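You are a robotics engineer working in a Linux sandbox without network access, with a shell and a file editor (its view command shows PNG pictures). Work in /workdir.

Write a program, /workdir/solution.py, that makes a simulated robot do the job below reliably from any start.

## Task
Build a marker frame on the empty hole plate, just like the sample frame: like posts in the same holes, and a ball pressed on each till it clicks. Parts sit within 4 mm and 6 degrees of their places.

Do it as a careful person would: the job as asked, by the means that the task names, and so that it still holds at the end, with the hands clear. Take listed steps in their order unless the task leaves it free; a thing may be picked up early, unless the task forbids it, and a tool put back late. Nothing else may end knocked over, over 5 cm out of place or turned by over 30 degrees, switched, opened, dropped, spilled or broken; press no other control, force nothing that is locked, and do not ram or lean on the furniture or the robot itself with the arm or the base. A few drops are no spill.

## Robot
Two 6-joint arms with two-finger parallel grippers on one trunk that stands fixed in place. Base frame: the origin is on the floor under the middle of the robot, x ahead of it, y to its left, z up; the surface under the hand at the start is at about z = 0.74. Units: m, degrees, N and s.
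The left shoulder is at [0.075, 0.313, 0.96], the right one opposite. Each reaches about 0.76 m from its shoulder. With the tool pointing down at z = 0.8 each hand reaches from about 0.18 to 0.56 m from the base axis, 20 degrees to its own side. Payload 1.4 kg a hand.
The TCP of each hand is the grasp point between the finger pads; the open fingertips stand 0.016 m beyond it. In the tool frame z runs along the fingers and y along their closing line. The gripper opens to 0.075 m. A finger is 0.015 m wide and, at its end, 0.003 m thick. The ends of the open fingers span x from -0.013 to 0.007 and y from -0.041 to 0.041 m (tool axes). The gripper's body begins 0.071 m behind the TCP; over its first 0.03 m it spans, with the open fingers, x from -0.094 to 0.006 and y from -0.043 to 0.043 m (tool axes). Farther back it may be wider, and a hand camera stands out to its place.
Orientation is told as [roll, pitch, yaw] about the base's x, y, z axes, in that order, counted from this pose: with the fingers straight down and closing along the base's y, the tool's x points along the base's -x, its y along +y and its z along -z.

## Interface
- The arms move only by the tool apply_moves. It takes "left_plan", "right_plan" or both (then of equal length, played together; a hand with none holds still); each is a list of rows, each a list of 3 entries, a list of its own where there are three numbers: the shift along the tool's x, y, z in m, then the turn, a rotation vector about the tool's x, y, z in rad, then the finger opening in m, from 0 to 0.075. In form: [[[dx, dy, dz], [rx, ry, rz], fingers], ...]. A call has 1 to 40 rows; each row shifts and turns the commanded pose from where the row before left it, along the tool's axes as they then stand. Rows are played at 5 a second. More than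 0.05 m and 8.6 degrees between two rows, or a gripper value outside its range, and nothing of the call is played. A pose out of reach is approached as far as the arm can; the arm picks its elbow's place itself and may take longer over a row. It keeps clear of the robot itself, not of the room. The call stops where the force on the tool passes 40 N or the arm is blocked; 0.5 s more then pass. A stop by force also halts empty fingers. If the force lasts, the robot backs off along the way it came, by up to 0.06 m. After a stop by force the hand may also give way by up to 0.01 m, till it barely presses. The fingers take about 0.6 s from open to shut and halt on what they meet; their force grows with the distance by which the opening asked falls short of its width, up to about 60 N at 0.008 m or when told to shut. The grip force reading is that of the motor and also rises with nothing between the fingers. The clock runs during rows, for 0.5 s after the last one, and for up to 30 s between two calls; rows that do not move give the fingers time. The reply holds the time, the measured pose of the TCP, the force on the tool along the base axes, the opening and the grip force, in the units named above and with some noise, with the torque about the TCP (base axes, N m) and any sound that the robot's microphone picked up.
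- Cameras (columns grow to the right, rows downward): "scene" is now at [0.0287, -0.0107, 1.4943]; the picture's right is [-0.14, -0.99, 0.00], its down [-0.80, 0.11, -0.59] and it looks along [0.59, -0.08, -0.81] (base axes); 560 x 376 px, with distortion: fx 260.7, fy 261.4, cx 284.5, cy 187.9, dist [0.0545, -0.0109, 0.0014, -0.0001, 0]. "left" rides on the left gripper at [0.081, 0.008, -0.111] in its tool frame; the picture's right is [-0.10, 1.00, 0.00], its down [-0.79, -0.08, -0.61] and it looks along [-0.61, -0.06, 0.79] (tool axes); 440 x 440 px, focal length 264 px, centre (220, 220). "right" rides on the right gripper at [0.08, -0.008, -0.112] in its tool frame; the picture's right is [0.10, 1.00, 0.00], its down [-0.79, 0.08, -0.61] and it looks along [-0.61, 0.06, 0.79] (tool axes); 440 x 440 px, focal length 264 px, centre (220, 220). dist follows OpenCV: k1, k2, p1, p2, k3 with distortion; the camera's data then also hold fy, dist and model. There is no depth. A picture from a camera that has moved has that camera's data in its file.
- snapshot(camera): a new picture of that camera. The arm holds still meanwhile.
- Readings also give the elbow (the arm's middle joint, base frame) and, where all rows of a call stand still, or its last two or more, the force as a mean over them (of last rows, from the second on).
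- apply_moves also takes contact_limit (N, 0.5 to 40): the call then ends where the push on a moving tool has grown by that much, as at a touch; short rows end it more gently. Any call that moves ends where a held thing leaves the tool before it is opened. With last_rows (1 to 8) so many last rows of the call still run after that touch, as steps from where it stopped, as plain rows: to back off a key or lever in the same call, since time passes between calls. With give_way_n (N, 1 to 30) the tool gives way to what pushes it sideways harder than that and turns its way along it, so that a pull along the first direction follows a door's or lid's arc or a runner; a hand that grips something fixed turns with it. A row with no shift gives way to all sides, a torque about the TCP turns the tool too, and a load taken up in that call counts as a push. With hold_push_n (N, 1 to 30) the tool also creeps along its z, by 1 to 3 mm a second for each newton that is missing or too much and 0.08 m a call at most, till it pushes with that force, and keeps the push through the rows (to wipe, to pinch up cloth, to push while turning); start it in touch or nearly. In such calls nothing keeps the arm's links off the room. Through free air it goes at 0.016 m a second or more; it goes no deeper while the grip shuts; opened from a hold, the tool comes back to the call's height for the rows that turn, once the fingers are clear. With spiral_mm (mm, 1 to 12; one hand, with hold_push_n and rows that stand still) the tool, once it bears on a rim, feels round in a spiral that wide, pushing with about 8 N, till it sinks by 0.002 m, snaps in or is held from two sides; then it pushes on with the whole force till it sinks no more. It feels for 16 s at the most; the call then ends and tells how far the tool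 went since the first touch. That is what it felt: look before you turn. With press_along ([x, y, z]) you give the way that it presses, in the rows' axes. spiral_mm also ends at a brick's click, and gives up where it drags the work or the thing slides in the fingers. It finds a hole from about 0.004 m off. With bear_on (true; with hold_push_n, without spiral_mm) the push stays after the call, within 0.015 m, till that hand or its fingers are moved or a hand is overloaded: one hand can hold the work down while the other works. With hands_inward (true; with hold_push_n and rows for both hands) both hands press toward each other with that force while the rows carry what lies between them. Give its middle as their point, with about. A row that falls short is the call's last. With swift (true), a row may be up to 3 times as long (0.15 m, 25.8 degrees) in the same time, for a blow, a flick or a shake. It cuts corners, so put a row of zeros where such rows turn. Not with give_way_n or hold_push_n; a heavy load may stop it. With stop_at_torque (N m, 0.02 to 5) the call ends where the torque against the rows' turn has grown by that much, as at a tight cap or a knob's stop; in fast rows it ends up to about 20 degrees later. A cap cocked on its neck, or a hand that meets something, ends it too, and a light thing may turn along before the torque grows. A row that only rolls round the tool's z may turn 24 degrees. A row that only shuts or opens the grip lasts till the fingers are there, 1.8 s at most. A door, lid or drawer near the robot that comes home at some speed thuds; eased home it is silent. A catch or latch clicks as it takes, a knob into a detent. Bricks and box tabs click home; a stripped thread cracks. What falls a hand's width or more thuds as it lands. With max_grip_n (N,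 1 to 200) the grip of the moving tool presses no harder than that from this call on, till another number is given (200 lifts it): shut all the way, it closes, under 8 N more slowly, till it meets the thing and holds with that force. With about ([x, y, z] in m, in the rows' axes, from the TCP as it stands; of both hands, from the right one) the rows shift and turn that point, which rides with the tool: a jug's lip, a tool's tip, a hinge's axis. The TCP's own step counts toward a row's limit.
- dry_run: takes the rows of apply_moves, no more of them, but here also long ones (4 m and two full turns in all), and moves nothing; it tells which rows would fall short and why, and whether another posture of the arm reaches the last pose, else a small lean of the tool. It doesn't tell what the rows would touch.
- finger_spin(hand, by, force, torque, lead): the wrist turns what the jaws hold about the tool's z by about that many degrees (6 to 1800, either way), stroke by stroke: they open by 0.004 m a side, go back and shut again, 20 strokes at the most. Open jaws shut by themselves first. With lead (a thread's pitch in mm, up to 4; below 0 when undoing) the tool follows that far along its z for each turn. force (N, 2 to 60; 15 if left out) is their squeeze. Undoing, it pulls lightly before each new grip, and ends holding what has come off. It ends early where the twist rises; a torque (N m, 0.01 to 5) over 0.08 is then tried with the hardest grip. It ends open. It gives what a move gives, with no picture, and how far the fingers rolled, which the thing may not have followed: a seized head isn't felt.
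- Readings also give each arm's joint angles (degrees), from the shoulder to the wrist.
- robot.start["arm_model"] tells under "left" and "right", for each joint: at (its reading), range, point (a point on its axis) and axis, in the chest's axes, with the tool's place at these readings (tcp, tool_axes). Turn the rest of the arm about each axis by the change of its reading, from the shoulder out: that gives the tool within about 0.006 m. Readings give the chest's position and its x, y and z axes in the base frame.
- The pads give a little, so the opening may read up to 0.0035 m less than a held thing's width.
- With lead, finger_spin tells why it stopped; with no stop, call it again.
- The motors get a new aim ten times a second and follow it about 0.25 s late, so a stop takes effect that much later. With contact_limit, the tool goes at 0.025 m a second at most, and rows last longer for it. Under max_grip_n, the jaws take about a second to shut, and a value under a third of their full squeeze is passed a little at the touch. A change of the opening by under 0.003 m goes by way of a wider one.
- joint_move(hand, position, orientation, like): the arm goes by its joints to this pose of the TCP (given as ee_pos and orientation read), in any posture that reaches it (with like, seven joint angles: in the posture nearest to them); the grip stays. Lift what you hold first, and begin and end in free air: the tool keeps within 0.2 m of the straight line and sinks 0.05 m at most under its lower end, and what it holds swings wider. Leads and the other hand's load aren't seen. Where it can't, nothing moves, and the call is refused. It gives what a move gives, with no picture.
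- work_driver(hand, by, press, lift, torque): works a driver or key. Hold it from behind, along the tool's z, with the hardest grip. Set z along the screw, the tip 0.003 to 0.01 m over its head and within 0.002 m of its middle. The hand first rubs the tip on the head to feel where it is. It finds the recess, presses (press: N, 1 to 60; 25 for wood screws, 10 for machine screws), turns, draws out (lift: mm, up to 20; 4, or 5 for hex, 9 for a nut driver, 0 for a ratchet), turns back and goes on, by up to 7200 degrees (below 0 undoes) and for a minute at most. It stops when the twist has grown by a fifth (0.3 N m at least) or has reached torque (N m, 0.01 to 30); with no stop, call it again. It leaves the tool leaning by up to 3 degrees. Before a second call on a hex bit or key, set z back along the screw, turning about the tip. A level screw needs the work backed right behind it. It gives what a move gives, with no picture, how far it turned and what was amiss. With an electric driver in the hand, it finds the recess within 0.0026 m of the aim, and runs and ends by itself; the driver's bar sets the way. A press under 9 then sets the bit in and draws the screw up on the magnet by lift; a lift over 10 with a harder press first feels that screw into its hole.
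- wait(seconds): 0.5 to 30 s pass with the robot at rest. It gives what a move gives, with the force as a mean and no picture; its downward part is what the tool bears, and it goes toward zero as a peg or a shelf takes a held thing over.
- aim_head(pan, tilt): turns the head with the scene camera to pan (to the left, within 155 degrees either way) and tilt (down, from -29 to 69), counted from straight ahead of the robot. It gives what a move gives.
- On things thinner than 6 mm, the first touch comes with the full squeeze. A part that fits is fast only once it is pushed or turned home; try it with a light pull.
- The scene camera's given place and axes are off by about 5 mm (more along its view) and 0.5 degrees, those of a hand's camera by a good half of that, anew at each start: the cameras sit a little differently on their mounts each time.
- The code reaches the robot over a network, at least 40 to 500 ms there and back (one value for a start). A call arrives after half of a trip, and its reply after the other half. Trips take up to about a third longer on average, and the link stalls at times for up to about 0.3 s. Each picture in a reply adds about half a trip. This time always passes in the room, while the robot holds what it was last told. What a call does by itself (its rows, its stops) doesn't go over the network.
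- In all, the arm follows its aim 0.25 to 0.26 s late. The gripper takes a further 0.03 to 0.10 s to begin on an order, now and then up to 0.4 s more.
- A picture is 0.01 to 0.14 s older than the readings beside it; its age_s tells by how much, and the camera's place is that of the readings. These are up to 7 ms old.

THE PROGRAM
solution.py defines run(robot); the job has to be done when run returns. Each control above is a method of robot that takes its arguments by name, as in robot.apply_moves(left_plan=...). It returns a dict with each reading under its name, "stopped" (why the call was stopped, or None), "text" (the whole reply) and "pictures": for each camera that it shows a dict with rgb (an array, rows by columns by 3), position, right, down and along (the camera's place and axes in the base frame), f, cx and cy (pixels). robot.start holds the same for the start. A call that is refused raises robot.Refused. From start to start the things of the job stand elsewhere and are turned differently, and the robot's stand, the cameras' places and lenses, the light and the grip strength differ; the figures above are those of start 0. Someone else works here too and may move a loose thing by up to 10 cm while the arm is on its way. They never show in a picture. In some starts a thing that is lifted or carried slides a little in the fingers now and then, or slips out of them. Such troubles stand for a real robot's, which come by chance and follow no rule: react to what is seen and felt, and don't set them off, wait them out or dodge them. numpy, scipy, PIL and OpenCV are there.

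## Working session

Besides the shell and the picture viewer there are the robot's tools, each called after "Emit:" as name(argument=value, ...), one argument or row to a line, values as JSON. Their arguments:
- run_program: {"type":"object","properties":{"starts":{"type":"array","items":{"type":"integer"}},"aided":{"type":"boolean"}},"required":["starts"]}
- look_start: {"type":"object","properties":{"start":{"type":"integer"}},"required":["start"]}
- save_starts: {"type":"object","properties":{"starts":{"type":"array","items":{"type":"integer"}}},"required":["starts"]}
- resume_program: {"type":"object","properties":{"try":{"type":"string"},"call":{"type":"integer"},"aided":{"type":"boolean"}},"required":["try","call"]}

Start 0 reads:
t: 0.0
left_ee_pos: [0.3094, 0.5415, 0.9613]
left_orientation: [1.2, -1.0, 0.8]
left_force: [-0.4, -0.5, 0.7]
left_ft_torque: [-0.01, 0.04, 0.02]
left_opening: 0.0749
left_grip_force: 0.0
left_joint angles: [-39.4, 22.7, 0.0, 81.3, 74.5, 90.3, -38.6]
left_elbow: [0.1533, 0.377, 1.2027]
right_ee_pos: [0.2749, -0.448, 0.9574]
right_orientation: [0.2, 0.8, -0.8]
right_force: [1.0, -1.4, -0.1]
right_ft_torque: [0.0, 0.04, -0.02]
right_opening: 0.0751
right_grip_force: 0.0
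right_joint angles: [-29.8, 6.8, 0.0, 102.7, 71.4, 90.2, -29.0]
right_elbow: [0.1022, -0.3239, 1.223]
chest position: [-0.0001, 0.0001, 0.9598]
chest axes: [[1.0, -0.0002, 0.0], [0.0002, 1.0, 0.0], [0.0, 0.0, 1.0]]
head pan, tilt: [-8.2, 53.8]
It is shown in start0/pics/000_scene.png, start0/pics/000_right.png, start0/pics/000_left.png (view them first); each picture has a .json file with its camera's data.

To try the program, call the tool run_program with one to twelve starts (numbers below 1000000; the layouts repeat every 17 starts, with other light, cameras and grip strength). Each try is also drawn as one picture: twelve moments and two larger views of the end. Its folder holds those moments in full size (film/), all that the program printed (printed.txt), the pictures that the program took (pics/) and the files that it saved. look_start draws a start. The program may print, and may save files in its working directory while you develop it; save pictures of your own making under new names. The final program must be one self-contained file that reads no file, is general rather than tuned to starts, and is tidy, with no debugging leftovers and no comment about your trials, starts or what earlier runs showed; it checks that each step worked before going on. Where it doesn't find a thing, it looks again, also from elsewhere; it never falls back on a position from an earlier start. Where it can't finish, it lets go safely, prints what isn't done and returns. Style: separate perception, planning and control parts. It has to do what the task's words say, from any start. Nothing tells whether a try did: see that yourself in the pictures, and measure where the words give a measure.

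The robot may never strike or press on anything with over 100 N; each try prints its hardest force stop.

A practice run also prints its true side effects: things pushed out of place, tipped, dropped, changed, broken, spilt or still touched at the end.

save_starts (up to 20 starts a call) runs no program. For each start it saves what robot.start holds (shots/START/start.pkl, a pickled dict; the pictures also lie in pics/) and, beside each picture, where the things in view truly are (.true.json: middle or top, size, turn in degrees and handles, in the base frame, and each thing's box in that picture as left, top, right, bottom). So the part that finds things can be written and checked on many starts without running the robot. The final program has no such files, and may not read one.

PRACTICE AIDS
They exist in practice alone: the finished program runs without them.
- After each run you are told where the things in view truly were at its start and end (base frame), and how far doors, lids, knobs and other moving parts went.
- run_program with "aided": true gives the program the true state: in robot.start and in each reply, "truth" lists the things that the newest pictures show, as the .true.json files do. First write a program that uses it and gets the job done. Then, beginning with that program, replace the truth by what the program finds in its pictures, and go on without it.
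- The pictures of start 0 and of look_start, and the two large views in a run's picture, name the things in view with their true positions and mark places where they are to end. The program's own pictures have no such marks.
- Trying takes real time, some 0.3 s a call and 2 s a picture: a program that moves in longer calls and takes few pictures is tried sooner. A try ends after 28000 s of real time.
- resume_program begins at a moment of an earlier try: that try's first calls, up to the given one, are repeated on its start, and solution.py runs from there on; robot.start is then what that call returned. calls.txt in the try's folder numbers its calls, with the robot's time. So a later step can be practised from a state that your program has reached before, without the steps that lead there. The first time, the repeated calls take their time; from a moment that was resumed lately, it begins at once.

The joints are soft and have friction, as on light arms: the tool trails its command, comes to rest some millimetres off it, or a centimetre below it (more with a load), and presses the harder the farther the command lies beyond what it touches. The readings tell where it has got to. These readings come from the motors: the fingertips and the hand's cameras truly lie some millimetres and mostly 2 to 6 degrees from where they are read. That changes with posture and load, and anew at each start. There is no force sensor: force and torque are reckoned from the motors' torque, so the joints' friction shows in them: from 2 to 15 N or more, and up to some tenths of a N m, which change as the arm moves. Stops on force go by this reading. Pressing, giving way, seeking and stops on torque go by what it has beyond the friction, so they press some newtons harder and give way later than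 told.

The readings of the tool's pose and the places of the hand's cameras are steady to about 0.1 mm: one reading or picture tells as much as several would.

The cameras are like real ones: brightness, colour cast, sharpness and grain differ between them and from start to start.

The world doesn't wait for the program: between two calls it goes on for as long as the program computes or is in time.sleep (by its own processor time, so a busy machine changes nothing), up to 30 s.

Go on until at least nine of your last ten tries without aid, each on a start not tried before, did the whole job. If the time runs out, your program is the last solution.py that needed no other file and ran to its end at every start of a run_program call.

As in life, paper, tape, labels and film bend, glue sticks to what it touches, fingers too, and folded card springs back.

```bash
cd /workdir; ls -laR . | head -50; cat start0/pics/*.json; nproc; free -g; python3 -c "import cv2, scipy, numpy; print(cv2.__version__, scipy.__version__, numpy.__version__)"; pip list 2>/dev/null
```

```text
.:
total 16
drwxr-xr-x  4 agent agent 4096 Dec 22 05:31 .
drwxr-xr-x 22 root  root  4096 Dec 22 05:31 ..
drwxr-xr-x  2 agent agent 4096 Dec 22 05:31 pics
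drwxr-xr-x  3 agent agent 4096 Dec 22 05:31 start0

./pics:
total 8
drwxr-xr-x 2 agent agent 4096 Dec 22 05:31 .
drwxr-xr-x 4 agent agent 4096 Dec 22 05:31 ..

./start0:
total 12
drwxr-xr-x 3 agent agent 4096 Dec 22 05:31 .
drwxr-xr-x 4 agent agent 4096 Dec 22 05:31 ..
drwxr-xr-x 2 agent agent 4096 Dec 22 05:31 pics

./start0/pics:
total 736
drwxr-xr-x 2 agent agent   4096 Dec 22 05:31 .
drwxr-xr-x 3 agent agent   4096 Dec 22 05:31 ..
-rw-r--r-- 1 agent agent    198 Jan  1  1970 000_left.json
-rw-r--r-- 1 agent agent 204464 Jan  1  1970 000_left.png
-rw-r--r-- 1 agent agent    197 Jan  1  1970 000_right.json
-rw-r--r-- 1 agent agent 245008 Jan  1  1970 000_right.png
-rw-r--r-- 1 agent agent    278 Jan  1  1970 000_scene.json
-rw-r--r-- 1 agent agent 278714 Jan  1  1970 000_scene.png
{"position": [0.226, 0.5455, 1.0704], "right": [0.0829, 0.9964, 0.0198], "down": [0.7769, -0.0771, 0.6249], "along": [0.6242, -0.0365, -0.7804], "f": 264.1, "cx": 220.0, "cy": 220.0, "age_s": 0.103}{"position": [0.1976, -0.456, 1.0709], "right": [-0.0838, 0.9965, 0.0033], "down": [0.7961, 0.0649, 0.6018], "along": [0.5994, 0.0531, -0.7987], "f": 264.1, "cx": 220.0, "cy": 220.0, "age_s": 0.09}{"position": [0.0287, -0.0107, 1.4943], "right": [-0.1422, -0.9898, 0.0], "down": [-0.7984, 0.1147, -0.5911], "along": [0.5851, -0.0841, -0.8066], "f": 260.7, "cx": 284.5, "cy": 187.9, "fy": 261.4, "dist": [0.0545, -0.0109, 0.0014, -0.0001, 0], "model": "radial", "age_s": 0.11}2
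               total        used        free      shared  buff/cache   available
Mem:               3           0           3           0           0           3
Swap:              0           0           0
4.12.0 1.16.1 2.3.5
```

View /workdir/start0/pics/000_scene.png

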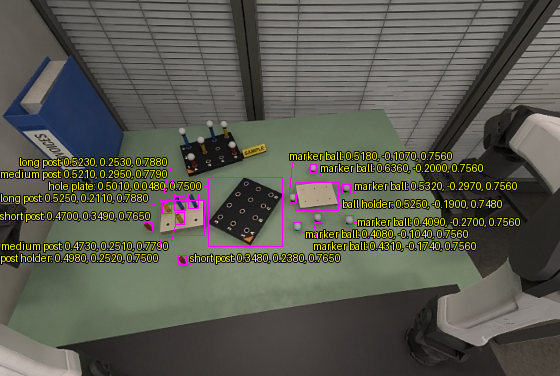

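View /workdir/start0/pics/000_right.png

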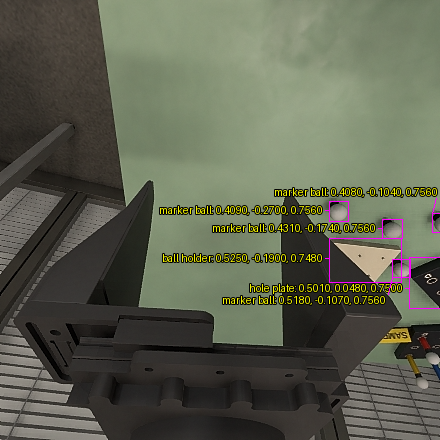

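View /workdir/start0/pics/000_left.png

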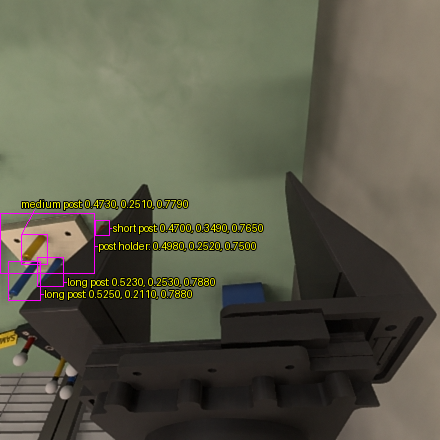

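Emit:
save_starts(
  starts=[0,1,2,3,4,5,6,7,8,9,10,11,12,13,14,15,16],
)

```text
shots/0: start.pkl, pics/000_scene.true.json, pics/000_right.true.json, pics/000_left.true.json
shots/1: start.pkl, pics/000_scene.true.json, pics/000_right.true.json, pics/000_left.true.json
shots/2: start.pkl, pics/000_scene.true.json, pics/000_right.true.json, pics/000_left.true.json
shots/3: start.pkl, pics/000_scene.true.json, pics/000_right.true.json, pics/000_left.true.json
shots/4: start.pkl, pics/000_scene.true.json, pics/000_right.true.json, pics/000_left.true.json
shots/5: start.pkl, pics/000_scene.true.json, pics/000_right.true.json, pics/000_left.true.json
shots/6: start.pkl, pics/000_scene.true.json, pics/000_right.true.json, pics/000_left.true.json
shots/7: start.pkl, pics/000_scene.true.json, pics/000_right.true.json, pics/000_left.true.json
shots/8: start.pkl, pics/000_scene.true.json, pics/000_right.true.json, pics/000_left.true.json
shots/9: start.pkl, pics/000_scene.true.json, pics/000_right.true.json, pics/000_left.true.json
shots/10: start.pkl, pics/000_scene.true.json, pics/000_right.true.json, pics/000_left.true.json
shots/11: start.pkl, pics/000_scene.true.json, pics/000_right.true.json, pics/000_left.true.json
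shots/12: start.pkl, pics/000_scene.true.json, pics/000_right.true.json, pics/000_left.true.json
shots/13: start.pkl, pics/000_scene.true.json, pics/000_right.true.json, pics/000_left.true.json
shots/14: start.pkl, pics/000_scene.true.json, pics/000_right.true.json, pics/000_left.true.json
shots/15: start.pkl, pics/000_scene.true.json, pics/000_right.true.json, pics/000_left.true.json
shots/16: start.pkl, pics/000_scene.true.json, pics/000_right.true.json, pics/000_left.true.json
```

```bash
cd /workdir; ls -R shots/0; cat shots/0/pics/000_scene.true.json; echo; python3 -c "
import pickle,numpy as np
s=pickle.load(open('shots/0/start.pkl','rb'))
for k,v in s.items():
    if k=='pictures':
        for c,p in v.items():
            print(c,{a:(b if a!='rgb' else b.shape) for a,b in p.items()})
    else: print(k,':',v)
"
```

```text
shots/0:
pics
start.pkl

shots/0/pics:
000_left.json
000_left.png
000_left.true.json
000_right.json
000_right.png
000_right.true.json
000_scene.json
000_scene.png
000_scene.true.json
{"time_s": 0.0, "things": [{"name": "hole plate", "centre": [0.501, 0.048, 0.75], "size": [0.204, 0.154, 0.02], "yaw": -36.0, "tilt": 0, "foot_top_z": [0.74, 0.76], "box": [208, 177, 282, 246]}, {"name": "short post", "centre": [0.348, 0.238, 0.765], "size": [0.013, 0.013, 0.05], "yaw": -143.0, "tilt": 0, "foot_top_z": [0.74, 0.79], "box": [178, 255, 186, 264]}, {"name": "short post", "centre": [0.47, 0.349, 0.765], "size": [0.013, 0.013, 0.05], "yaw": -22.0, "tilt": 0, "foot_top_z": [0.74, 0.79], "box": [143, 222, 152, 231]}, {"name": "medium post", "centre": [0.473, 0.251, 0.779], "size": [0.013, 0.013, 0.068], "yaw": -87.0, "tilt": 0, "foot_top_z": [0.745, 0.813], "box": [175, 212, 184, 224]}, {"name": "medium post", "centre": [0.521, 0.295, 0.779], "size": [0.013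, 0.013, 0.068], "yaw": -87.0, "tilt": 0, "foot_top_z": [0.745, 0.813], "box": [162, 201, 171, 213]}, {"name": "long post", "centre": [0.525, 0.211, 0.788], "size": [0.013, 0.013, 0.086], "yaw": -87.0, "tilt": 0, "foot_top_z": [0.745, 0.831], "box": [188, 193, 198, 208]}, {"name": "long post", "centre": [0.523, 0.253, 0.788], "size": [0.013, 0.013, 0.086], "yaw": -87.0, "tilt": 0, "foot_top_z": [0.745, 0.831], "box": [174, 196, 185, 210]}, {"name": "marker ball", "centre": [0.408, -0.104, 0.756], "size": [0.024, 0.024, 0.032], "yaw": 20.0, "tilt": 0, "foot_top_z": [0.74, 0.772], "box": [293, 222, 301, 231]}, {"name": "marker ball", "centre": [0.518, -0.107, 0.756], "size": [0.024, 0.024, 0.032], "yaw": -175.0, "tilt": 0, "foot_top_z": [0.74, 0.772], "box": [289, 193, 296, 202]}, {"name": "marker ball", "centre": [0.636, -0.2, 0.756], "size": [0.024, 0.024, 0.032], "yaw": 129.0, "tilt": 0, "foot_top_z": [0.74, 0.772], "box": [310, 164, 316, 172]}, {"name": "marker ball", "centre": [0.409, -0.27, 0.756], "size": [0.024, 0.024, 0.032], "yaw": -151.0, "tilt": 0, "foot_top_z": [0.74, 0.772], "box": [345, 215, 353, 225]}, {"name": "marker ball", "centre": [0.532, -0.297, 0.756], "size": [0.024, 0.024, 0.032], "yaw": -126.0, "tilt": 0, "foot_top_z": [0.74, 0.772], "box": [342, 184, 350, 193]}, {"name": "marker ball", "centre": [0.431, -0.174, 0.756], "size": [0.024, 0.024, 0.032], "yaw": -30.0, "tilt": 0, "foot_top_z": [0.74, 0.772], "box": [313, 213, 321, 222]}, {"name": "post holder", "centre": [0.498, 0.252, 0.75], "size": [0.128, 0.094, 0.02], "yaw": -87.0, "tilt": 0, "foot_top_z": [0.74, 0.76], "box": [159, 200, 204, 235]}, {"name": "ball holder", "centre": [0.525, -0.19, 0.748], "size": [0.128, 0.094, 0.017], "yaw": -90.0, "tilt": 0, "foot_top_z": [0.74, 0.757], "box": [295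, 182, 338, 210]}]}
stopped : None
text : t: 0.0
left_ee_pos: [0.3094, 0.5415, 0.9613]
left_orientation: [1.2, -1.0, 0.8]
left_force: [-0.4, -0.5, 0.7]
left_ft_torque: [-0.01, 0.04, 0.02]
left_opening: 0.0749
left_grip_force: 0.0
left_joint angles: [-39.4, 22.7, 0.0, 81.3, 74.5, 90.3, -38.6]
left_elbow: [0.1533, 0.377, 1.2027]
right_ee_pos: [0.2749, -0.448, 0.9574]
right_orientation: [0.2, 0.8, -0.8]
right_force: [1.0, -1.4, -0.1]
right_ft_torque: [0.0, 0.04, -0.02]
right_opening: 0.0751
right_grip_force: 0.0
right_joint angles: [-29.8, 6.8, 0.0, 102.7, 71.4, 90.2, -29.0]
right_elbow: [0.1022, -0.3239, 1.223]
chest position: [-0.0001, 0.0001, 0.9598]
chest axes: [[1.0, -0.0002, 0.0], [0.0002, 1.0, 0.0], [0.0, 0.0, 1.0]]
head pan, tilt: [-8.2, 53.8]
t : 0.0
left_ee_pos : [0.3094, 0.5415, 0.9613]
left_orientation : [1.2, -1.0, 0.8]
left_force : [-0.4, -0.5, 0.7]
left_ft_torque : [-0.01, 0.04, 0.02]
left_opening : 0.0749
left_grip_force : 0.0
left_joint angles : [-39.4, 22.7, 0.0, 81.3, 74.5, 90.3, -38.6]
left_elbow : [0.1533, 0.377, 1.2027]
right_ee_pos : [0.2749, -0.448, 0.9574]
right_orientation : [0.2, 0.8, -0.8]
right_force : [1.0, -1.4, -0.1]
right_ft_torque : [0.0, 0.04, -0.02]
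right_opening : 0.0751
right_grip_force : 0.0
right_joint angles : [-29.8, 6.8, 0.0, 102.7, 71.4, 90.2, -29.0]
right_elbow : [0.1022, -0.3239, 1.223]
chest position : [-0.0001, 0.0001, 0.9598]
chest axes : [[1.0, -0.0002, 0.0], [0.0002, 1.0, 0.0], [0.0, 0.0, 1.0]]
head pan, tilt : [-8.2, 53.8]
scene {'position': array([ 0.0287, -0.0107,  1.4943]), 'right': array([-0.1422, -0.9898,  0.    ]), 'down': array([-0.7984,  0.1147, -0.5911]), 'along': array([ 0.5851, -0.0841, -0.8066]), 'f': 260.7, 'cx': 284.5, 'cy': 187.9, 'fy': 261.4, 'dist': array([ 0.0545, -0.0109,  0.0014, -0.0001,  0.    ]), 'model': 'radial', 'age_s': 0.11, 'rgb': (376, 560, 3)}
right {'position': array([ 0.1976, -0.456 ,  1.0709]), 'right': array([-0.0838,  0.9965,  0.0033]), 'down': array([0.7961, 0.0649, 0.6018]), 'along': array([ 0.5994,  0.0531, -0.7987]), 'f': 264.1, 'cx': 220.0, 'cy': 220.0, 'age_s': 0.09, 'rgb': (440, 440, 3)}
left {'position': array([0.226 , 0.5455, 1.0704]), 'right': array([0.0829, 0.9964, 0.0198]), 'down': array([ 0.7769, -0.0771,  0.6249]), 'along': array([ 0.6242, -0.0365, -0.7804]), 'f': 264.1, 'cx': 220.0, 'cy': 220.0, 'age_s': 0.103, 'rgb': (440, 440, 3)}
arm_model : {'left': {'at': [-39.4, 22.73, 0.0, 81.32, 74.45, 90.29, -38.58], 'range': [[-148.0, 173.0], [-88.0, 118.0], [0.0, 0.0], [2.0, 175.0], [-88.0, 88.0], [2.0, 178.0], [-118.0, 118.0]], 'point': [[0.06, 0.3, -0.0409], [0.0755, 0.3127, 0.0], [0.0755, 0.3127, 0.0], [0.1543, 0.3774, 0.2435], [0.3492, 0.5375, 0.2422], [0.3812, 0.5638, 0.1693], [0.3513, 0.5395, 0.1329]], 'axis': [[0.0, 0.0, -1.0], [-0.6347, 0.7727, 0.0], [0.0, 0.0, 0.0], [-0.6347, 0.7727, 0.0], [-0.6347, 0.7727, 0.0], [0.7725, 0.6345, 0.0261], [-0.0169, -0.0205, 0.9996]], 'slides': [False, False, False, False, False, False, False], 'tcp': [0.3095, 0.5415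, 0.0012], 'tool_axes': [[-0.9998, -0.0142, -0.0172], [-0.0145, 0.9997, 0.0202], [0.0169, 0.0205, -0.9996]]}, 'right': {'at': [-29.78, 6.79, 0.0, 102.66, 71.38, 90.2, -29.01], 'range': [[-148.0, 173.0], [-88.0, 118.0], [0.0, 0.0], [2.0, 175.0], [-88.0, 88.0], [2.0, 178.0], [-118.0, 118.0]], 'point': [[0.06, -0.3, -0.0409], [0.0774, -0.3099, 0.0], [0.0774, -0.3099, 0.0], [0.1045, -0.3254, 0.2621], [0.3223, -0.4501, 0.2371], [0.3557, -0.4692, 0.1626], [0.3209, -0.4494, 0.1278]], 'axis': [[0.0, 0.0, 1.0], [0.4966, 0.868, 0.0], [0.0, 0.0, 0.0], [0.4966, 0.868, 0.0], [0.4966, 0.868, 0.0], [-0.8679, 0.4965, 0.0145], [-0.0143, 0.0042, -0.9999]], 'slides': [False, False, False, False, False, False, False], 'tcp': [0.275, -0.4483, -0.0025], 'tool_axes': [[-0.9998, 0.0134, 0.0143], [0.0134, 0.9999, 0.004], [-0.0143, 0.0042, -0.9999]]}}
```

```bash
cd /workdir; mkdir -p dev/v; cat > dev/sheet.py <<'E'
import pickle,numpy as np,cv2,json
ims=[]
for i in range(17):
    s=pickle.load(open(f'shots/{i}/start.pkl','rb'))
    im=s['pictures']['scene']['rgb']
    print(i,im.shape,s['head pan, tilt'],s['pictures']['scene']['position'],s['pictures']['scene']['f'],s['left_ee_pos'],s['right_ee_pos'],s['chest position'], s['pictures']['left']['f'])
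    im=im[:,:,::-1].copy()
    cv2.putText(im,str(i),(5,20),0,0.7,(0,255,255),2)
    ims.append(im)
ims.append(ims[0]*0)
for k in range(3):
    cv2.imwrite(f'dev/v/sheet{k}.png',np.vstack([np.hstack(ims[k*6+j*3:k*6+j*3+3]) for j in range(2)]))
s=pickle.load(open(f'shots/0/start.pkl','rb'))
cv2.imwrite('dev/v/z.png',cv2.resize(s['pictures']['scene']['rgb'][100:280,130:370,::-1],None,fx=5,fy=5,interpolation=cv2.INTER_CUBIC))
E
python3 dev/sheet.py
python3 - <<'E'
import json
for i in range(17):
    t=json.load(open(f'/workdir/shots/{i}/pics/000_scene.true.json'))['things']
    print('--',i)
    print('; '.join(f"{x['name']} {x['centre']} {x['yaw'] if 'post' not in x['name'][-4:] and 'ball' not in x['name'][-4:] else ''}{' T%d'%x['tilt'] if x['tilt'] else ''}" for x in t))
E
```

```text
0 (376, 560, 3) [-8.2, 53.8] [ 0.0287 -0.0107  1.4943] 260.7 [0.3094, 0.5415, 0.9613] [0.2749, -0.448, 0.9574] [-0.0001, 0.0001, 0.9598] 264.1
1 (376, 560, 3) [-2.1, 59.1] [ 0.0234 -0.0025  1.4876] 252.4 [0.2755, 0.4443, 0.9898] [0.305, -0.134, 1.0008] [0.0001, -0.0001, 0.96] 264.1
2 (376, 560, 3) [1.6, 56.8] [0.0262 0.002  1.4905] 229.9 [0.3108, 0.1169, 0.9611] [0.2906, -0.1622, 1.0003] [0.0, -0.0, 0.9599] 264.1
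3 (376, 560, 3) [-5.8, 59.4] [ 0.0227 -0.007   1.4871] 216.7 [0.2859, 0.4161, 0.9556] [0.3349, -0.2081, 0.9597] [-0.0001, 0.0001, 0.9599] 264.1
4 (376, 560, 3) [-12.1, 56.5] [ 0.0249 -0.0152  1.4908] 228.7 [0.2374, 0.4845, 0.9581] [0.3225, -0.0819, 0.9603] [-0.0, -0.0, 0.9599] 264.1
5 (376, 560, 3) [1.3, 56.8] [0.0261 0.0016 1.4904] 252.7 [0.2958, 0.1544, 1.0106] [0.3165, -0.1019, 0.9602] [0.0001, -0.0001, 0.9599] 264.1
6 (376, 560, 3) [3.1, 58.2] [0.0245 0.0039 1.4888] 264.2 [0.3071, 0.1293, 0.9886] [0.2748, -0.4418, 0.9883] [-0.0, -0.0001, 0.96] 264.1
7 (376, 560, 3) [-1.3, 58.6] [ 0.024  -0.0015  1.4882] 221.1 [0.3418, 0.2014, 0.9596] [0.2704, -0.4461, 0.9582] [0.0, -0.0001, 0.9601] 264.1
8 (376, 560, 3) [0.9, 47.3] [3.5700e-02 1.2000e-03 1.5032e+00] 277.2 [0.2735, 0.4478, 0.9956] [0.3457, -0.1909, 0.9592] [0.0001, 0.0, 0.96] 264.1
9 (376, 560, 3) [7.7, 48.6] [0.0339 0.0108 1.5013] 231.6 [0.3331, 0.2157, 0.9595] [0.3174, -0.0947, 0.9611] [-0.0, 0.0001, 0.96] 264.1
10 (376, 560, 3) [5.6, 53.5] [0.0294 0.0073 1.4946] 264.6 [0.2459, 0.4888, 0.9834] [0.2746, -0.4368, 0.956] [-0.0001, -0.0, 0.9598] 264.1
11 (376, 560, 3) [9.3, 57.0] [0.025  0.0116 1.4902] 280.9 [0.365, 0.2198, 0.9598] [0.2844, -0.4204, 0.957] [0.0002, -0.0001, 0.9601] 264.1
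12 (376, 560, 3) [1.9, 55.1] [0.028  0.0025 1.4927] 211.4 [0.3189, 0.0938, 0.9622] [0.351, -0.1814, 0.9605] [-0.0001, 0.0, 0.96] 264.1
13 (376, 560, 3) [-2.9, 61.1] [ 0.021  -0.0035  1.4851] 206.3 [0.3146, 0.2419, 1.0002] [0.3159, -0.0972, 0.9621] [-0.0002, 0.0001, 0.96] 264.1
14 (376, 560, 3) [-12.6, 55.2] [ 0.0261 -0.0161  1.4925] 206.1 [0.2829, 0.4323, 0.9806] [0.3258, -0.2237, 0.9597] [-0.0001, 0.0001, 0.9601] 264.1
15 (376, 560, 3) [-0.3, 60.5] [ 2.1800e-02 -3.0000e-04  1.4859e+00] 265.0 [0.2926, 0.5608, 0.962] [0.2807, -0.434, 0.9575] [0.0, -0.0001, 0.9599] 264.1
16 (376, 560, 3) [-19.3, 47.0] [ 0.0314 -0.0271  1.5036] 208.9 [0.2631, 0.4541, 0.9565] [0.2594, -0.4677, 1.0163] [0.0, 0.0, 0.9601] 264.1
-- 0
hole plate [0.501, 0.048, 0.75] -36.0; short post [0.348, 0.238, 0.765] ; short post [0.47, 0.349, 0.765] ; medium post [0.473, 0.251, 0.779] ; medium post [0.521, 0.295, 0.779] ; long post [0.525, 0.211, 0.788] ; long post [0.523, 0.253, 0.788] ; marker ball [0.408, -0.104, 0.756] ; marker ball [0.518, -0.107, 0.756] ; marker ball [0.636, -0.2, 0.756] ; marker ball [0.409, -0.27, 0.756] ; marker ball [0.532, -0.297, 0.756] ; marker ball [0.431, -0.174, 0.756] ; post holder [0.498, 0.252, 0.75] -87.0; ball holder [0.525, -0.19, 0.748] -90.0
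-- 1
hole plate [0.435, -0.064, 0.75] 37.0; short post [0.339, 0.226, 0.765] ; short post [0.695, 0.077, 0.765] ; medium post [0.499, 0.182, 0.779] ; medium post [0.54, 0.232, 0.779] ; long post [0.555, 0.15, 0.788] ; long post [0.548, 0.191, 0.788] ; marker ball [0.409, -0.234, 0.756] ; marker ball [0.614, 0.007, 0.756] ; marker ball [0.427, -0.373, 0.756] ; marker ball [0.483, -0.352, 0.768] ; marker ball [0.52, -0.195, 0.755]  T149; ball holder [0.509, -0.293, 0.748] -96.0; post holder [0.523, 0.186, 0.75] -79.0
-- 2
hole plate [0.395, 0.0, 0.75] 173.0; short post [0.57, 0.095, 0.765] ; short post [0.389, 0.15, 0.765] ; medium post [0.404, 0.254, 0.779] ; medium post [0.432, 0.313, 0.779] ; long post [0.467, 0.237, 0.788] ; long post [0.449, 0.275, 0.788] ; marker ball [0.618, -0.139, 0.756] ; marker ball [0.446, -0.214, 0.756] ; marker ball [0.509, -0.316, 0.756] ; marker ball [0.49, 0.125, 0.756] ; marker ball [0.627, 0.025, 0.756] ; marker ball [0.574, -0.276, 0.756] ; post holder [0.427, 0.264, 0.75] -65.0; ball holder [0.525, -0.19, 0.748] -90.0
-- 3
hole plate [0.406, -0.125, 0.75] -14.0; short post [0.559, -0.111, 0.765] ; short post [0.573, 0.086, 0.765] ; medium post [0.406, 0.101, 0.779] ; medium post [0.461, 0.136, 0.779] ; long post [0.449, 0.052, 0.788] ; long post [0.455, 0.094, 0.788] ; marker ball [0.636, -0.067, 0.756] ; marker ball [0.608, -0.431, 0.756] ; marker ball [0.454, -0.274, 0.756] ; marker ball [0.433, -0.402, 0.756] ; marker ball [0.603, -0.013, 0.756] ; marker ball [0.666, -0.185, 0.751]  T73; ball holder [0.579, -0.33, 0.748] -80.0; post holder [0.431, 0.098, 0.75] -98.0
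-- 4
hole plate [0.658, 0.059, 0.75] 95.0; short post [0.578, 0.273, 0.765] ; short post [0.539, 0.285, 0.765] ; medium post [0.425, 0.261, 0.779] ; medium post [0.464, 0.314, 0.779] ; long post [0.483, 0.232, 0.788] ; long post [0.474, 0.273, 0.788] ; marker ball [0.459, -0.132, 0.768] ; marker ball [0.583, -0.235, 0.756] ; marker ball [0.465, -0.004, 0.756] ; marker ball [0.482, -0.224, 0.756] ; marker ball [0.512, -0.267, 0.756] ; ball holder [0.503, -0.122, 0.748] -85.0; post holder [0.449, 0.267, 0.75] -77.0
-- 5
hole plate [0.531, 0.088, 0.75] -85.0; short post [0.656, 0.112, 0.765] ; short post [0.489, 0.421, 0.765] ; medium post [0.437, 0.329, 0.779] ; medium post [0.498, 0.354, 0.779] ; long post [0.472, 0.274, 0.788] ; long post [0.485, 0.314, 0.788] ; marker ball [0.429, -0.232, 0.768] ; marker ball [0.614, -0.2, 0.756] ; marker ball [0.491, -0.281, 0.756] ; marker ball [0.416, 0.091, 0.756] ; marker ball [0.405, -0.035, 0.751]  T73; marker ball [0.629, -0.154, 0.756] ; ball holder [0.434, -0.17, 0.748] -82.0; post holder [0.461, 0.321, 0.75] -108.0
-- 6
hole plate [0.555, 0.048, 0.75] -95.0; short post [0.62, 0.238, 0.765] ; short post [0.408, 0.008, 0.765] ; medium post [0.472, 0.288, 0.779] ; medium post [0.508, 0.342, 0.779] ; marker ball [0.43, 0.166, 0.756] ; marker ball [0.487, -0.288, 0.756] ; marker ball [0.555, -0.268, 0.756] ; marker ball [0.401, 0.066, 0.756] ; marker ball [0.538, -0.133, 0.768] ; marker ball [0.622, -0.127, 0.756] ; post holder [0.496, 0.294, 0.75] -74.0; ball holder [0.525, -0.19, 0.748] -90.0
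-- 7
hole plate [0.431, 0.03, 0.75] -178.0; short post [0.405, 0.277, 0.765] ; short post [0.448, 0.299, 0.765] ; medium post [0.524, 0.222, 0.779] ; medium post [0.587, 0.24, 0.779] ; long post [0.552, 0.163, 0.788] ; long post [0.569, 0.202, 0.788] ; marker ball [0.487, -0.056, 0.752]  T90; marker ball [0.525, -0.106, 0.756] ; marker ball [0.586, -0.145, 0.756] ; marker ball [0.618, -0.288, 0.756] ; marker ball [0.636, -0.232, 0.756] ; marker ball [0.346, -0.119, 0.756] ; post holder [0.546, 0.212, 0.75] -115.0; ball holder [0.419, -0.14, 0.748] -81.0
-- 8
hole plate [0.546, -0.042, 0.75] -91.0; short post [0.44, 0.317, 0.765] ; short post [0.402, 0.329, 0.765] ; medium post [0.474, 0.198, 0.779] ; medium post [0.539, 0.207, 0.779] ; long post [0.494, 0.135, 0.788] ; long post [0.517, 0.171, 0.788] ; marker ball [0.419, -0.054, 0.756] ; marker ball [0.435, -0.255, 0.756] ; marker ball [0.626, -0.274, 0.756] ; marker ball [0.564, -0.375, 0.756] ; marker ball [0.447, -0.19, 0.756] ; marker ball [0.521, -0.249, 0.768] ; ball holder [0.535, -0.263, 0.748] -92.0; post holder [0.495, 0.184, 0.75] -122.0
-- 9
hole plate [0.459, 0.076, 0.75] 0.0; short post [0.657, 0.291, 0.765] ; short post [0.689, 0.188, 0.765] ; medium post [0.515, 0.251, 0.779] ; medium post [0.561, 0.297, 0.779] ; long post [0.568, 0.213, 0.788] ; long post [0.564, 0.255, 0.788] ; marker ball [0.438, -0.306, 0.756] ; marker ball [0.44, -0.18, 0.756] ; marker ball [0.558, -0.314, 0.756] ; marker ball [0.56, -0.212, 0.751]  T73; marker ball [0.644, 0.007, 0.756] ; marker ball [0.413, -0.038, 0.756] ; post holder [0.539, 0.253, 0.75] -85.0; ball holder [0.513, -0.161, 0.748] -114.0
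-- 10
hole plate [0.485, 0.077, 0.75] 93.0; short post [0.555, 0.412, 0.765] ; short post [0.591, 0.25, 0.765] ; medium post [0.428, 0.311, 0.779] ; medium post [0.493, 0.321, 0.779] ; long post [0.449, 0.249, 0.788] ; long post [0.471, 0.285, 0.788] ; marker ball [0.499, -0.127, 0.768] ; marker ball [0.623, -0.119, 0.756] ; marker ball [0.5, -0.223, 0.756] ; marker ball [0.606, 0.0, 0.756] ; marker ball [0.42, -0.167, 0.756] ; marker ball [0.651, -0.205, 0.751]  T73; post holder [0.45, 0.298, 0.75] -121.0; ball holder [0.514, -0.137, 0.748] -82.0
-- 11
hole plate [0.555, 0.087, 0.75] -83.0; short post [0.386, 0.403, 0.765] ; short post [0.416, -0.012, 0.765] ; medium post [0.387, 0.29, 0.779] ; medium post [0.414, 0.349, 0.779] ; long post [0.45, 0.273, 0.788] ; long post [0.432, 0.311, 0.788] ; marker ball [0.601, -0.063, 0.756] ; marker ball [0.412, 0.187, 0.756] ; marker ball [0.523, -0.055, 0.756] ; marker ball [0.443, -0.125, 0.756] ; marker ball [0.634, -0.116, 0.756] ; marker ball [0.413, -0.179, 0.756] ; post holder [0.409, 0.3, 0.75] -65.0; ball holder [0.525, -0.14, 0.748] -90.0
-- 12
hole plate [0.54, 0.004, 0.75] -89.0; short post [0.678, 0.21, 0.765] ; short post [0.646, -0.076, 0.765] ; medium post [0.39, 0.235, 0.779] ; medium post [0.455, 0.247, 0.779] ; long post [0.413, 0.174, 0.788] ; long post [0.434, 0.21, 0.788] ; marker ball [0.453, -0.37, 0.756] ; marker ball [0.406, -0.133, 0.756] ; marker ball [0.647, -0.268, 0.756] ; marker ball [0.485, -0.168, 0.756] ; marker ball [0.507, -0.355, 0.756] ; marker ball [0.424, -0.227, 0.756] ; post holder [0.412, 0.223, 0.75] -120.0; ball holder [0.509, -0.241, 0.748] -87.0
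-- 13
hole plate [0.353, 0.034, 0.75] 65.0; short post [0.539, 0.029, 0.765] ; short post [0.534, 0.266, 0.765] ; medium post [0.411, 0.291, 0.779] ; medium post [0.471, 0.317, 0.779] ; long post [0.447, 0.236, 0.788] ; long post [0.459, 0.276, 0.788] ; marker ball [0.586, -0.276, 0.756] ; marker ball [0.619, 0.125, 0.756] ; marker ball [0.426, -0.156, 0.756] ; marker ball [0.551, 0.115, 0.756] ; marker ball [0.418, -0.22, 0.756] ; marker ball [0.646, -0.054, 0.756] ; post holder [0.435, 0.284, 0.75] -107.0; ball holder [0.525, -0.19, 0.748] -90.0
-- 14
hole plate [0.553, -0.088, 0.75] -89.0; short post [0.748, 0.136, 0.765] ; short post [0.376, 0.035, 0.765] ; medium post [0.513, 0.169, 0.779] ; medium post [0.55, 0.223, 0.779] ; long post [0.573, 0.142, 0.788] ; long post [0.561, 0.183, 0.788] ; marker ball [0.403, -0.073, 0.756] ; marker ball [0.422, -0.374, 0.756] ; marker ball [0.644, -0.28, 0.756] ; marker ball [0.418, -0.2, 0.756] ; marker ball [0.528, -0.238, 0.756] ; ball holder [0.572, -0.31, 0.748] -104.0; post holder [0.537, 0.176, 0.75] -74.0
-- 15
hole plate [0.494, 0.068, 0.75] 31.0; short post [0.521, 0.367, 0.765] ; short post [0.349, 0.298, 0.765] ; medium post [0.464, 0.277, 0.779] ; medium post [0.514, 0.319, 0.779] ; long post [0.514, 0.235, 0.788] ; long post [0.514, 0.277, 0.788] ; marker ball [0.642, -0.109, 0.756] ; marker ball [0.592, -0.248, 0.756] ; marker ball [0.644, -0.166, 0.756] ; marker ball [0.402, -0.145, 0.756] ; marker ball [0.614, -0.086, 0.754]  T119; marker ball [0.461, -0.096, 0.756] ; post holder [0.489, 0.277, 0.75] -90.0; ball holder [0.525, -0.14, 0.748] -90.0
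-- 16
hole plate [0.534, 0.016, 0.75] -90.0; short post [0.662, 0.21, 0.765] ; short post [0.421, 0.077, 0.765] ; medium post [0.488, 0.234, 0.779] ; medium post [0.538, 0.275, 0.779] ; long post [0.537, 0.191, 0.788] ; long post [0.538, 0.233, 0.788] ; marker ball [0.432, -0.217, 0.756] ; marker ball [0.617, -0.163, 0.756] ; marker ball [0.631, -0.291, 0.756] ; marker ball [0.467, -0.358, 0.756] ; marker ball [0.615, -0.344, 0.756] ; marker ball [0.452, -0.285, 0.756] ; post holder [0.513, 0.234, 0.75] -91.0; ball holder [0.525, -0.24, 0.748] -90.0
```

View /workdir/dev/v/z.png

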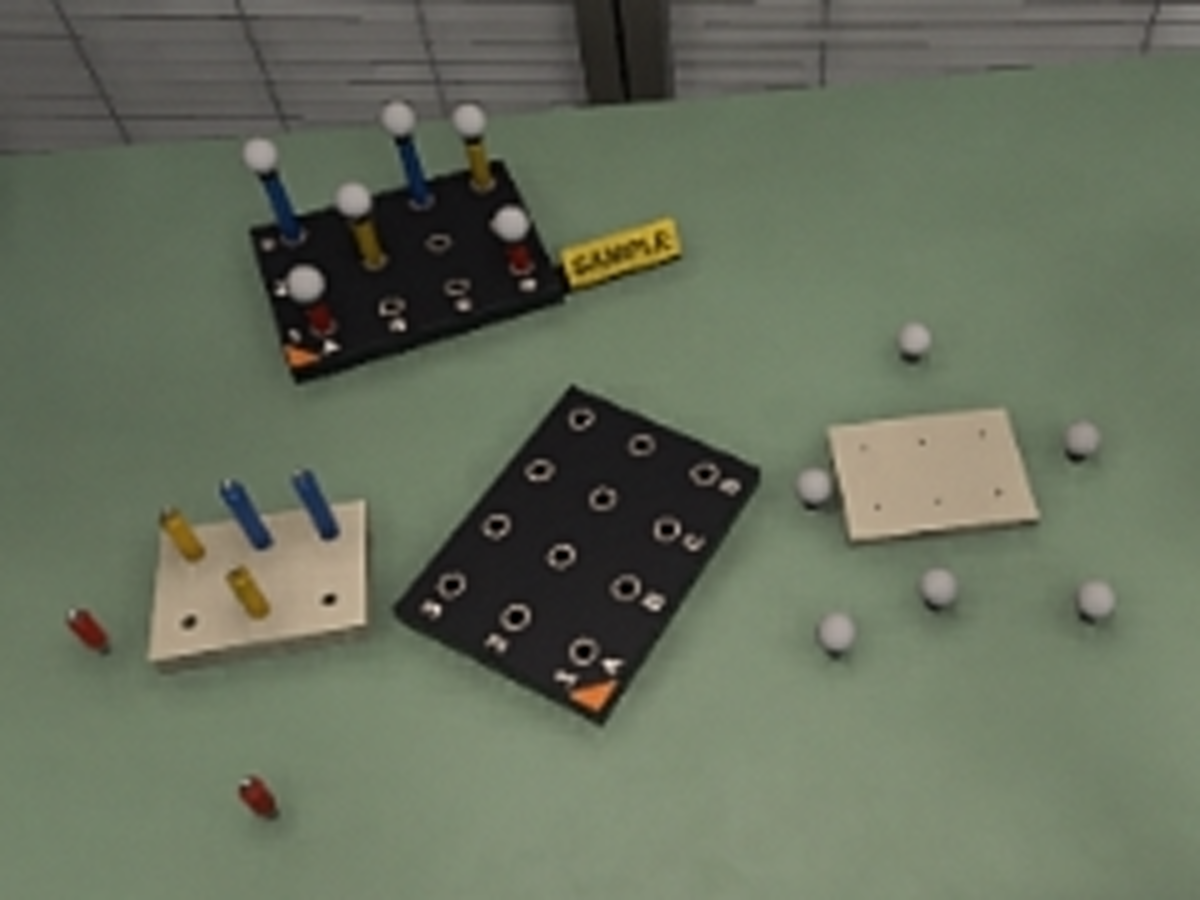

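View /workdir/dev/v/sheet0.png

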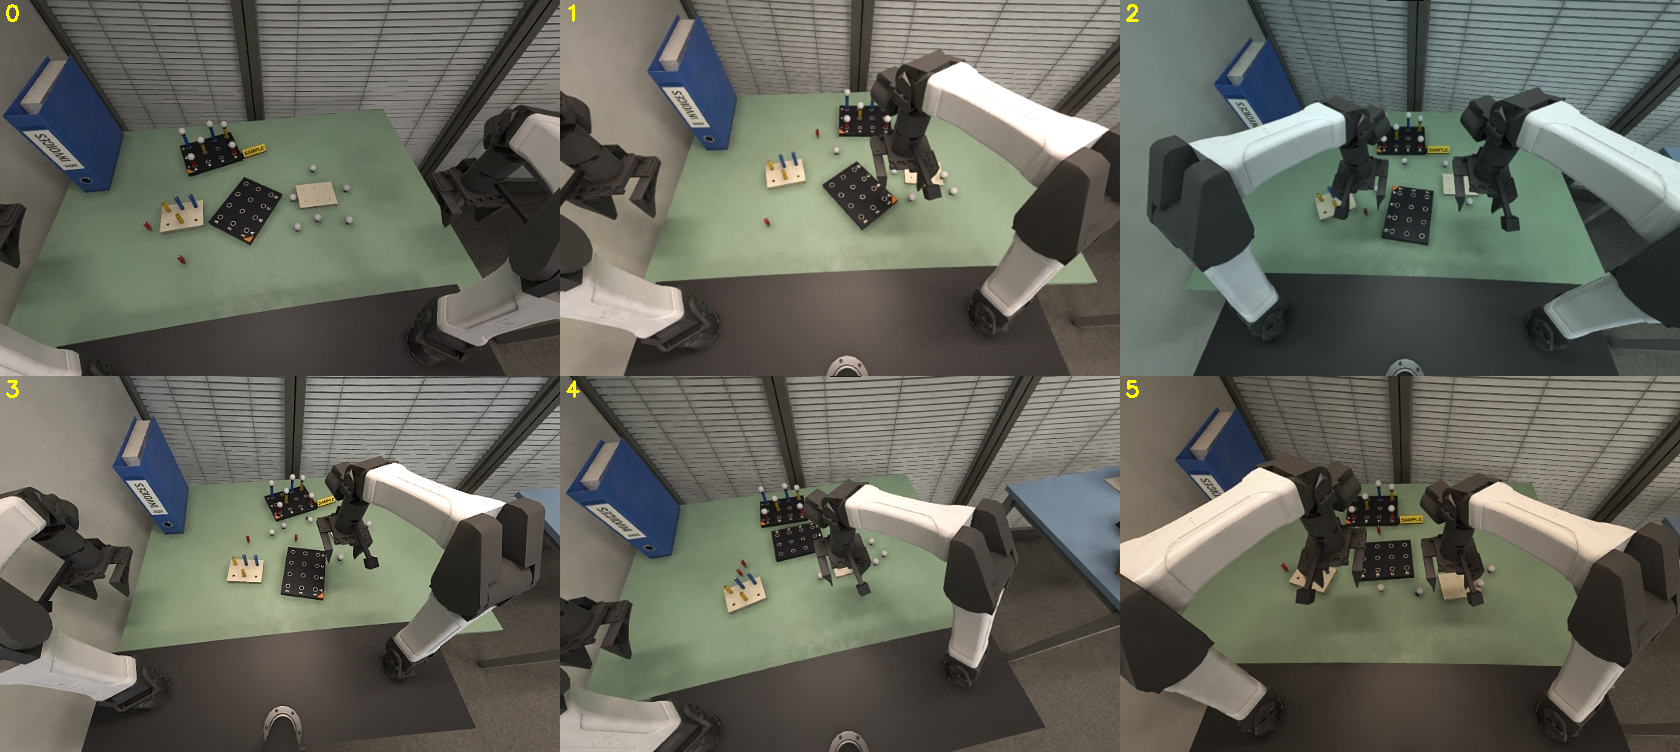

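View /workdir/dev/v/sheet1.png

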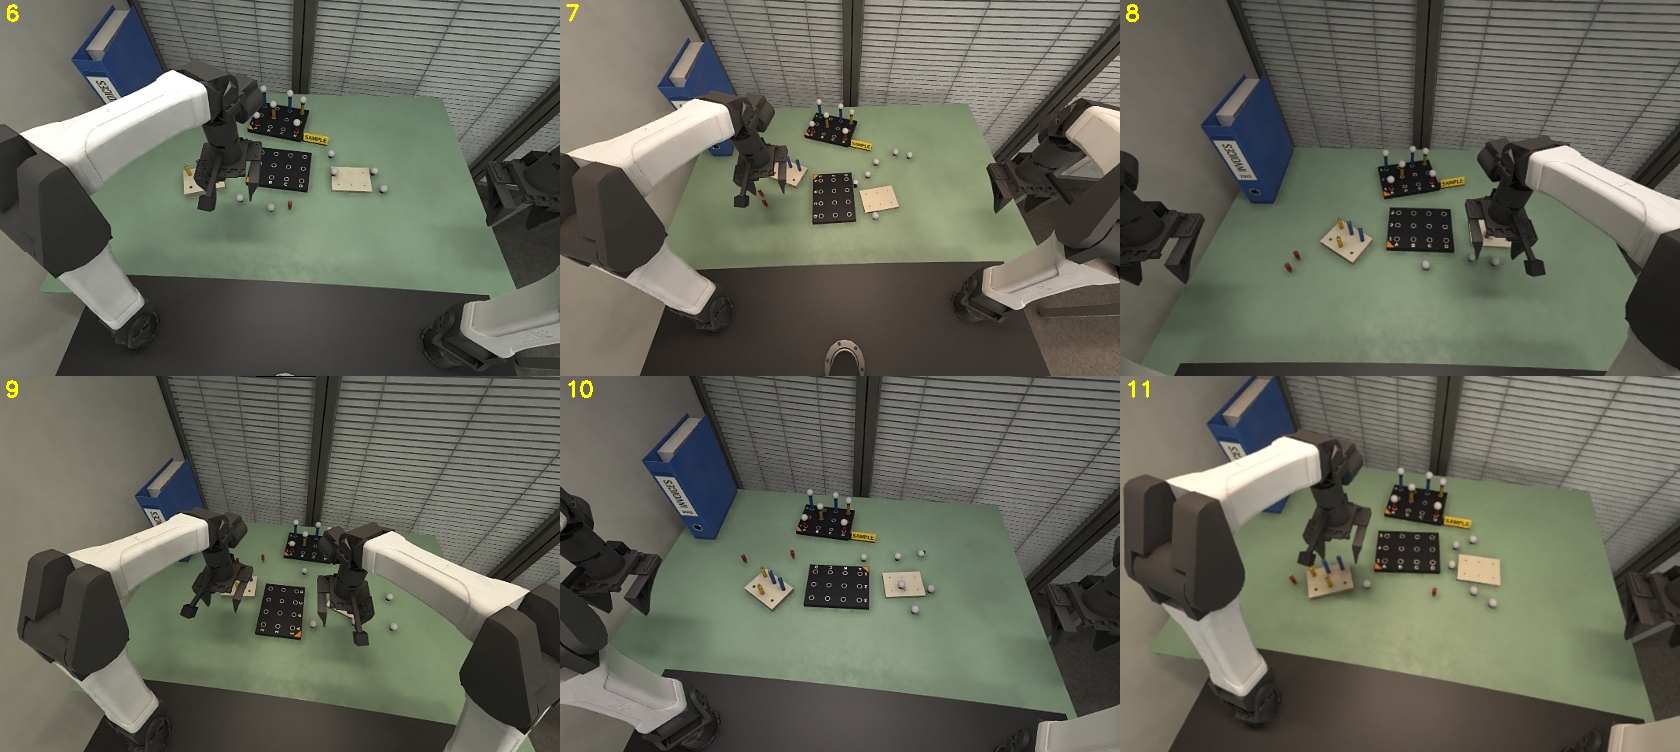

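View /workdir/dev/v/sheet2.png

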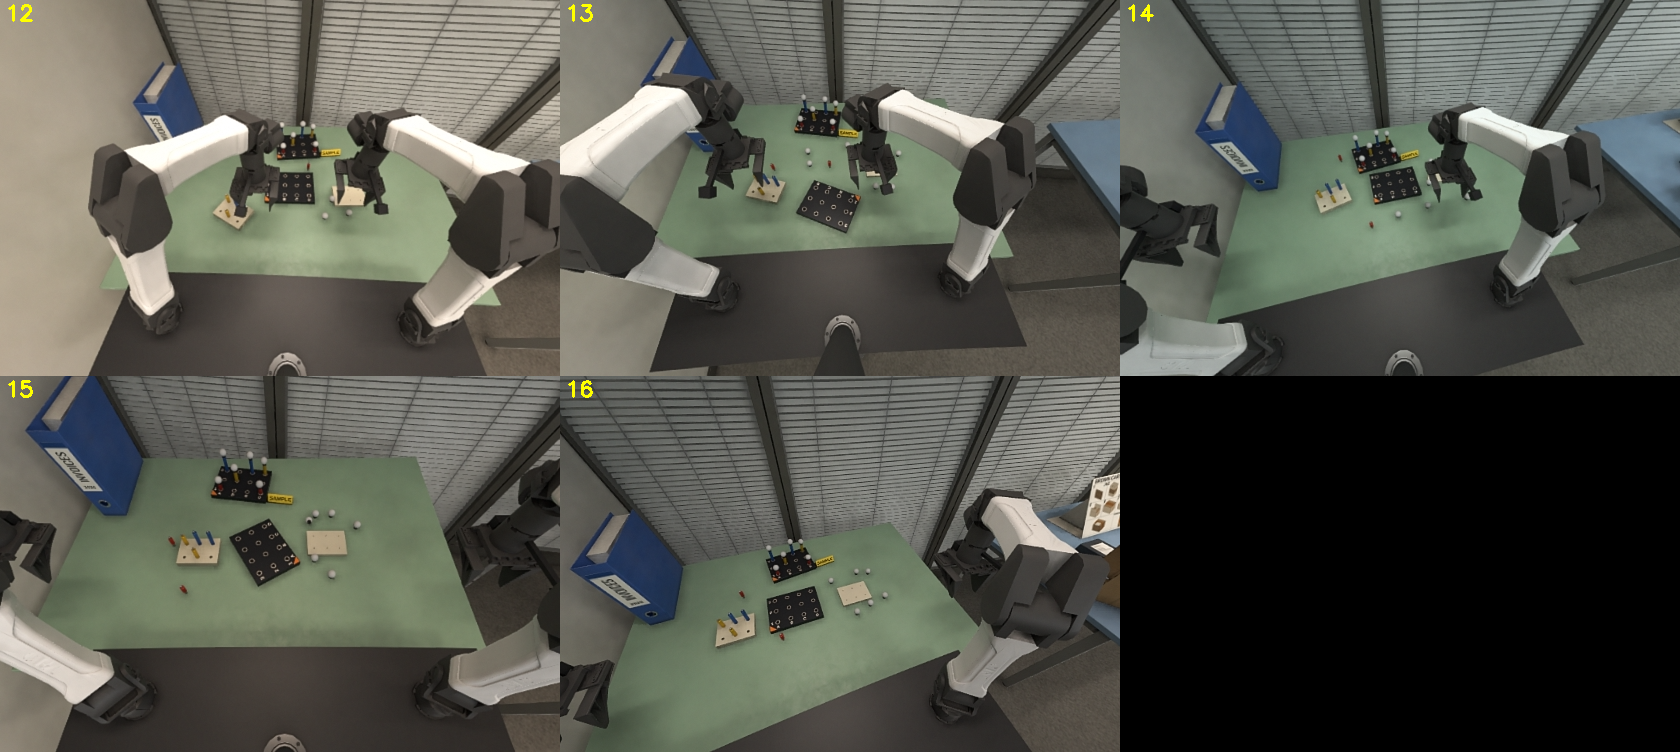

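Emit:
look_start(
  start=7,
)

```text
t: 0.0
left_ee_pos: [0.3418, 0.2014, 0.9596]
left_orientation: [-0.4, -0.8, -0.6]
left_force: [0.7, -0.3, -0.4]
left_ft_torque: [0.04, 0.01, -0.01]
left_opening: 0.0748
left_grip_force: 0.1
left_joint angles: [16.8, 14.3, 0.0, 93.0, 71.9, 89.8, 16.2]
left_elbow: [0.1425, 0.2736, 1.216]
right_ee_pos: [0.2704, -0.4461, 0.9582]
right_orientation: [0.1, 2.0, -0.7]
right_force: [-0.5, -0.1, -0.2]
right_ft_torque: [0.0, 0.03, 0.0]
right_opening: 0.0751
right_grip_force: 0.1
right_joint angles: [-29.4, 6.6, 0.0, 103.0, 72.2, 90.9, -28.7]
right_elbow: [0.1013, -0.3279, 1.222]
chest position: [0.0, -0.0001, 0.9601]
chest axes: [[1.0, -0.0002, 0.0], [0.0002, 1.0, 0.0], [0.0, 0.0, 1.0]]
head pan, tilt: [-1.3, 58.6]
pictures: runs/002_start7/pics/000_scene.png, runs/002_start7/pics/000_right.png, runs/002_start7/pics/000_left.png
```

```bash
cd /workdir; cat > solution.py <<'E'
import numpy as np, time, pickle, os, sys
from scipy.spatial.transform import Rotation as Rot
R0=np.diag([-1.,1,-1])
def ori2R(o): return Rot.from_euler('xyz',o,degrees=True).as_matrix()@R0
def R2ori(R): return Rot.from_matrix(R@R0).as_euler('xyz',degrees=True)
LOG=[]
def run(robot):
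    print(os.getcwd(), os.path.exists('/workdir/dev/sheet.py'), [a for a in dir(robot) if not a.startswith('_')])
    cmd={h:(np.array(robot.start[h+'_ee_pos']),ori2R(robot.start[h+'_orientation'])) for h in ('left','right')}
    def call(name,**k):
        t=time.time(); r=getattr(robot,name)(**k)
        LOG.append((name,k,r)); print('>>',name,round(time.time()-t,2),'s pics',list(r.get('pictures',{})),'t',r.get('t'),'stopped',r.get('stopped'))
        return r
    def go(h,p,o,op=0.075,hold=0,**k):
        p=np.array(p,float);R=ori2R(o);p0,Ra=cmd[h]
        rv=Rot.from_matrix(Ra.T@R).as_rotvec()
        n=int(max(1,np.ceil(np.linalg.norm(p-p0)/0.03),np.ceil(np.degrees(np.linalg.norm(rv))/7)))
        rows=[];Rc=Ra
        for i in range(n):
            rows.append([list(Rc.T@(p-p0)/n),list(rv/n),op]);Rc=Rc@Rot.from_rotvec(rv/n).as_matrix()
        rows+=[[[0,0,0],[0,0,0],op]]*hold
        r=call('apply_moves',**{h+'_plan':rows},**k);cmd[h]=(p,R)
        print('  err',np.round((np.array(r[h+'_ee_pos'])-p)*1000,1),np.round(np.array(r[h+'_orientation'])-o,1),r[h+'_force'],r[h+'_joint angles'],r[h+'_opening'])
        return r
    r=go('left',[0.42,0.25,0.90],[0,0,0]); print(r['text']); print(r.keys())
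    r=go('left',[0.47,0.25,0.87],[0,-20,0],hold=3)
    r=go('left',[0.47,0.25,0.87],[0,-20,0],hold=3)
    r=go('left',[0.345,0.238,0.85],[0,-10,0])
    r=go('left',[0.335,0.238,0.82],[0,-30,0])
    r=go('left',[0.47,0.08,0.89],[0,-20,-30])
    r=go('left',[0.47,0.08,0.82],[0,-20,-30],op=0.013)
    r=go('left',[0.47,0.08,0.90],[0,-20,-30],op=0.0)
    r=go('left',[0.63,0.12,0.90],[0,-45,-20])
    r=call('snapshot',camera='scene');print(r['text']); print(r.keys())
    r=call('dry_run',left_plan=[[[0,0,0.3],[0,0,0],0.07]]);print(r)
    r=call('joint_move',hand='left',position=[0.3,0.4,0.95],orientation=[0,0,0]);print(r['text'])
    r=call('joint_move',hand='right',position=[0.40,-0.18,0.83],orientation=[0,-20,0]);print(r['text'])
    r=call('snapshot',camera='right')
    r=call('joint_move',hand='right',position=[0.39,-0.18,0.80],orientation=[0,-35,0]);print(r['text'])
    r=call('snapshot',camera='right')
    r=call('wait',seconds=0.5);print(r['text'])
    r=call('aim_head',pan=-20,tilt=55);print(r['text'])
    pickle.dump(LOG,open('log.pkl','wb'))
E
```

```text
(no output)
```

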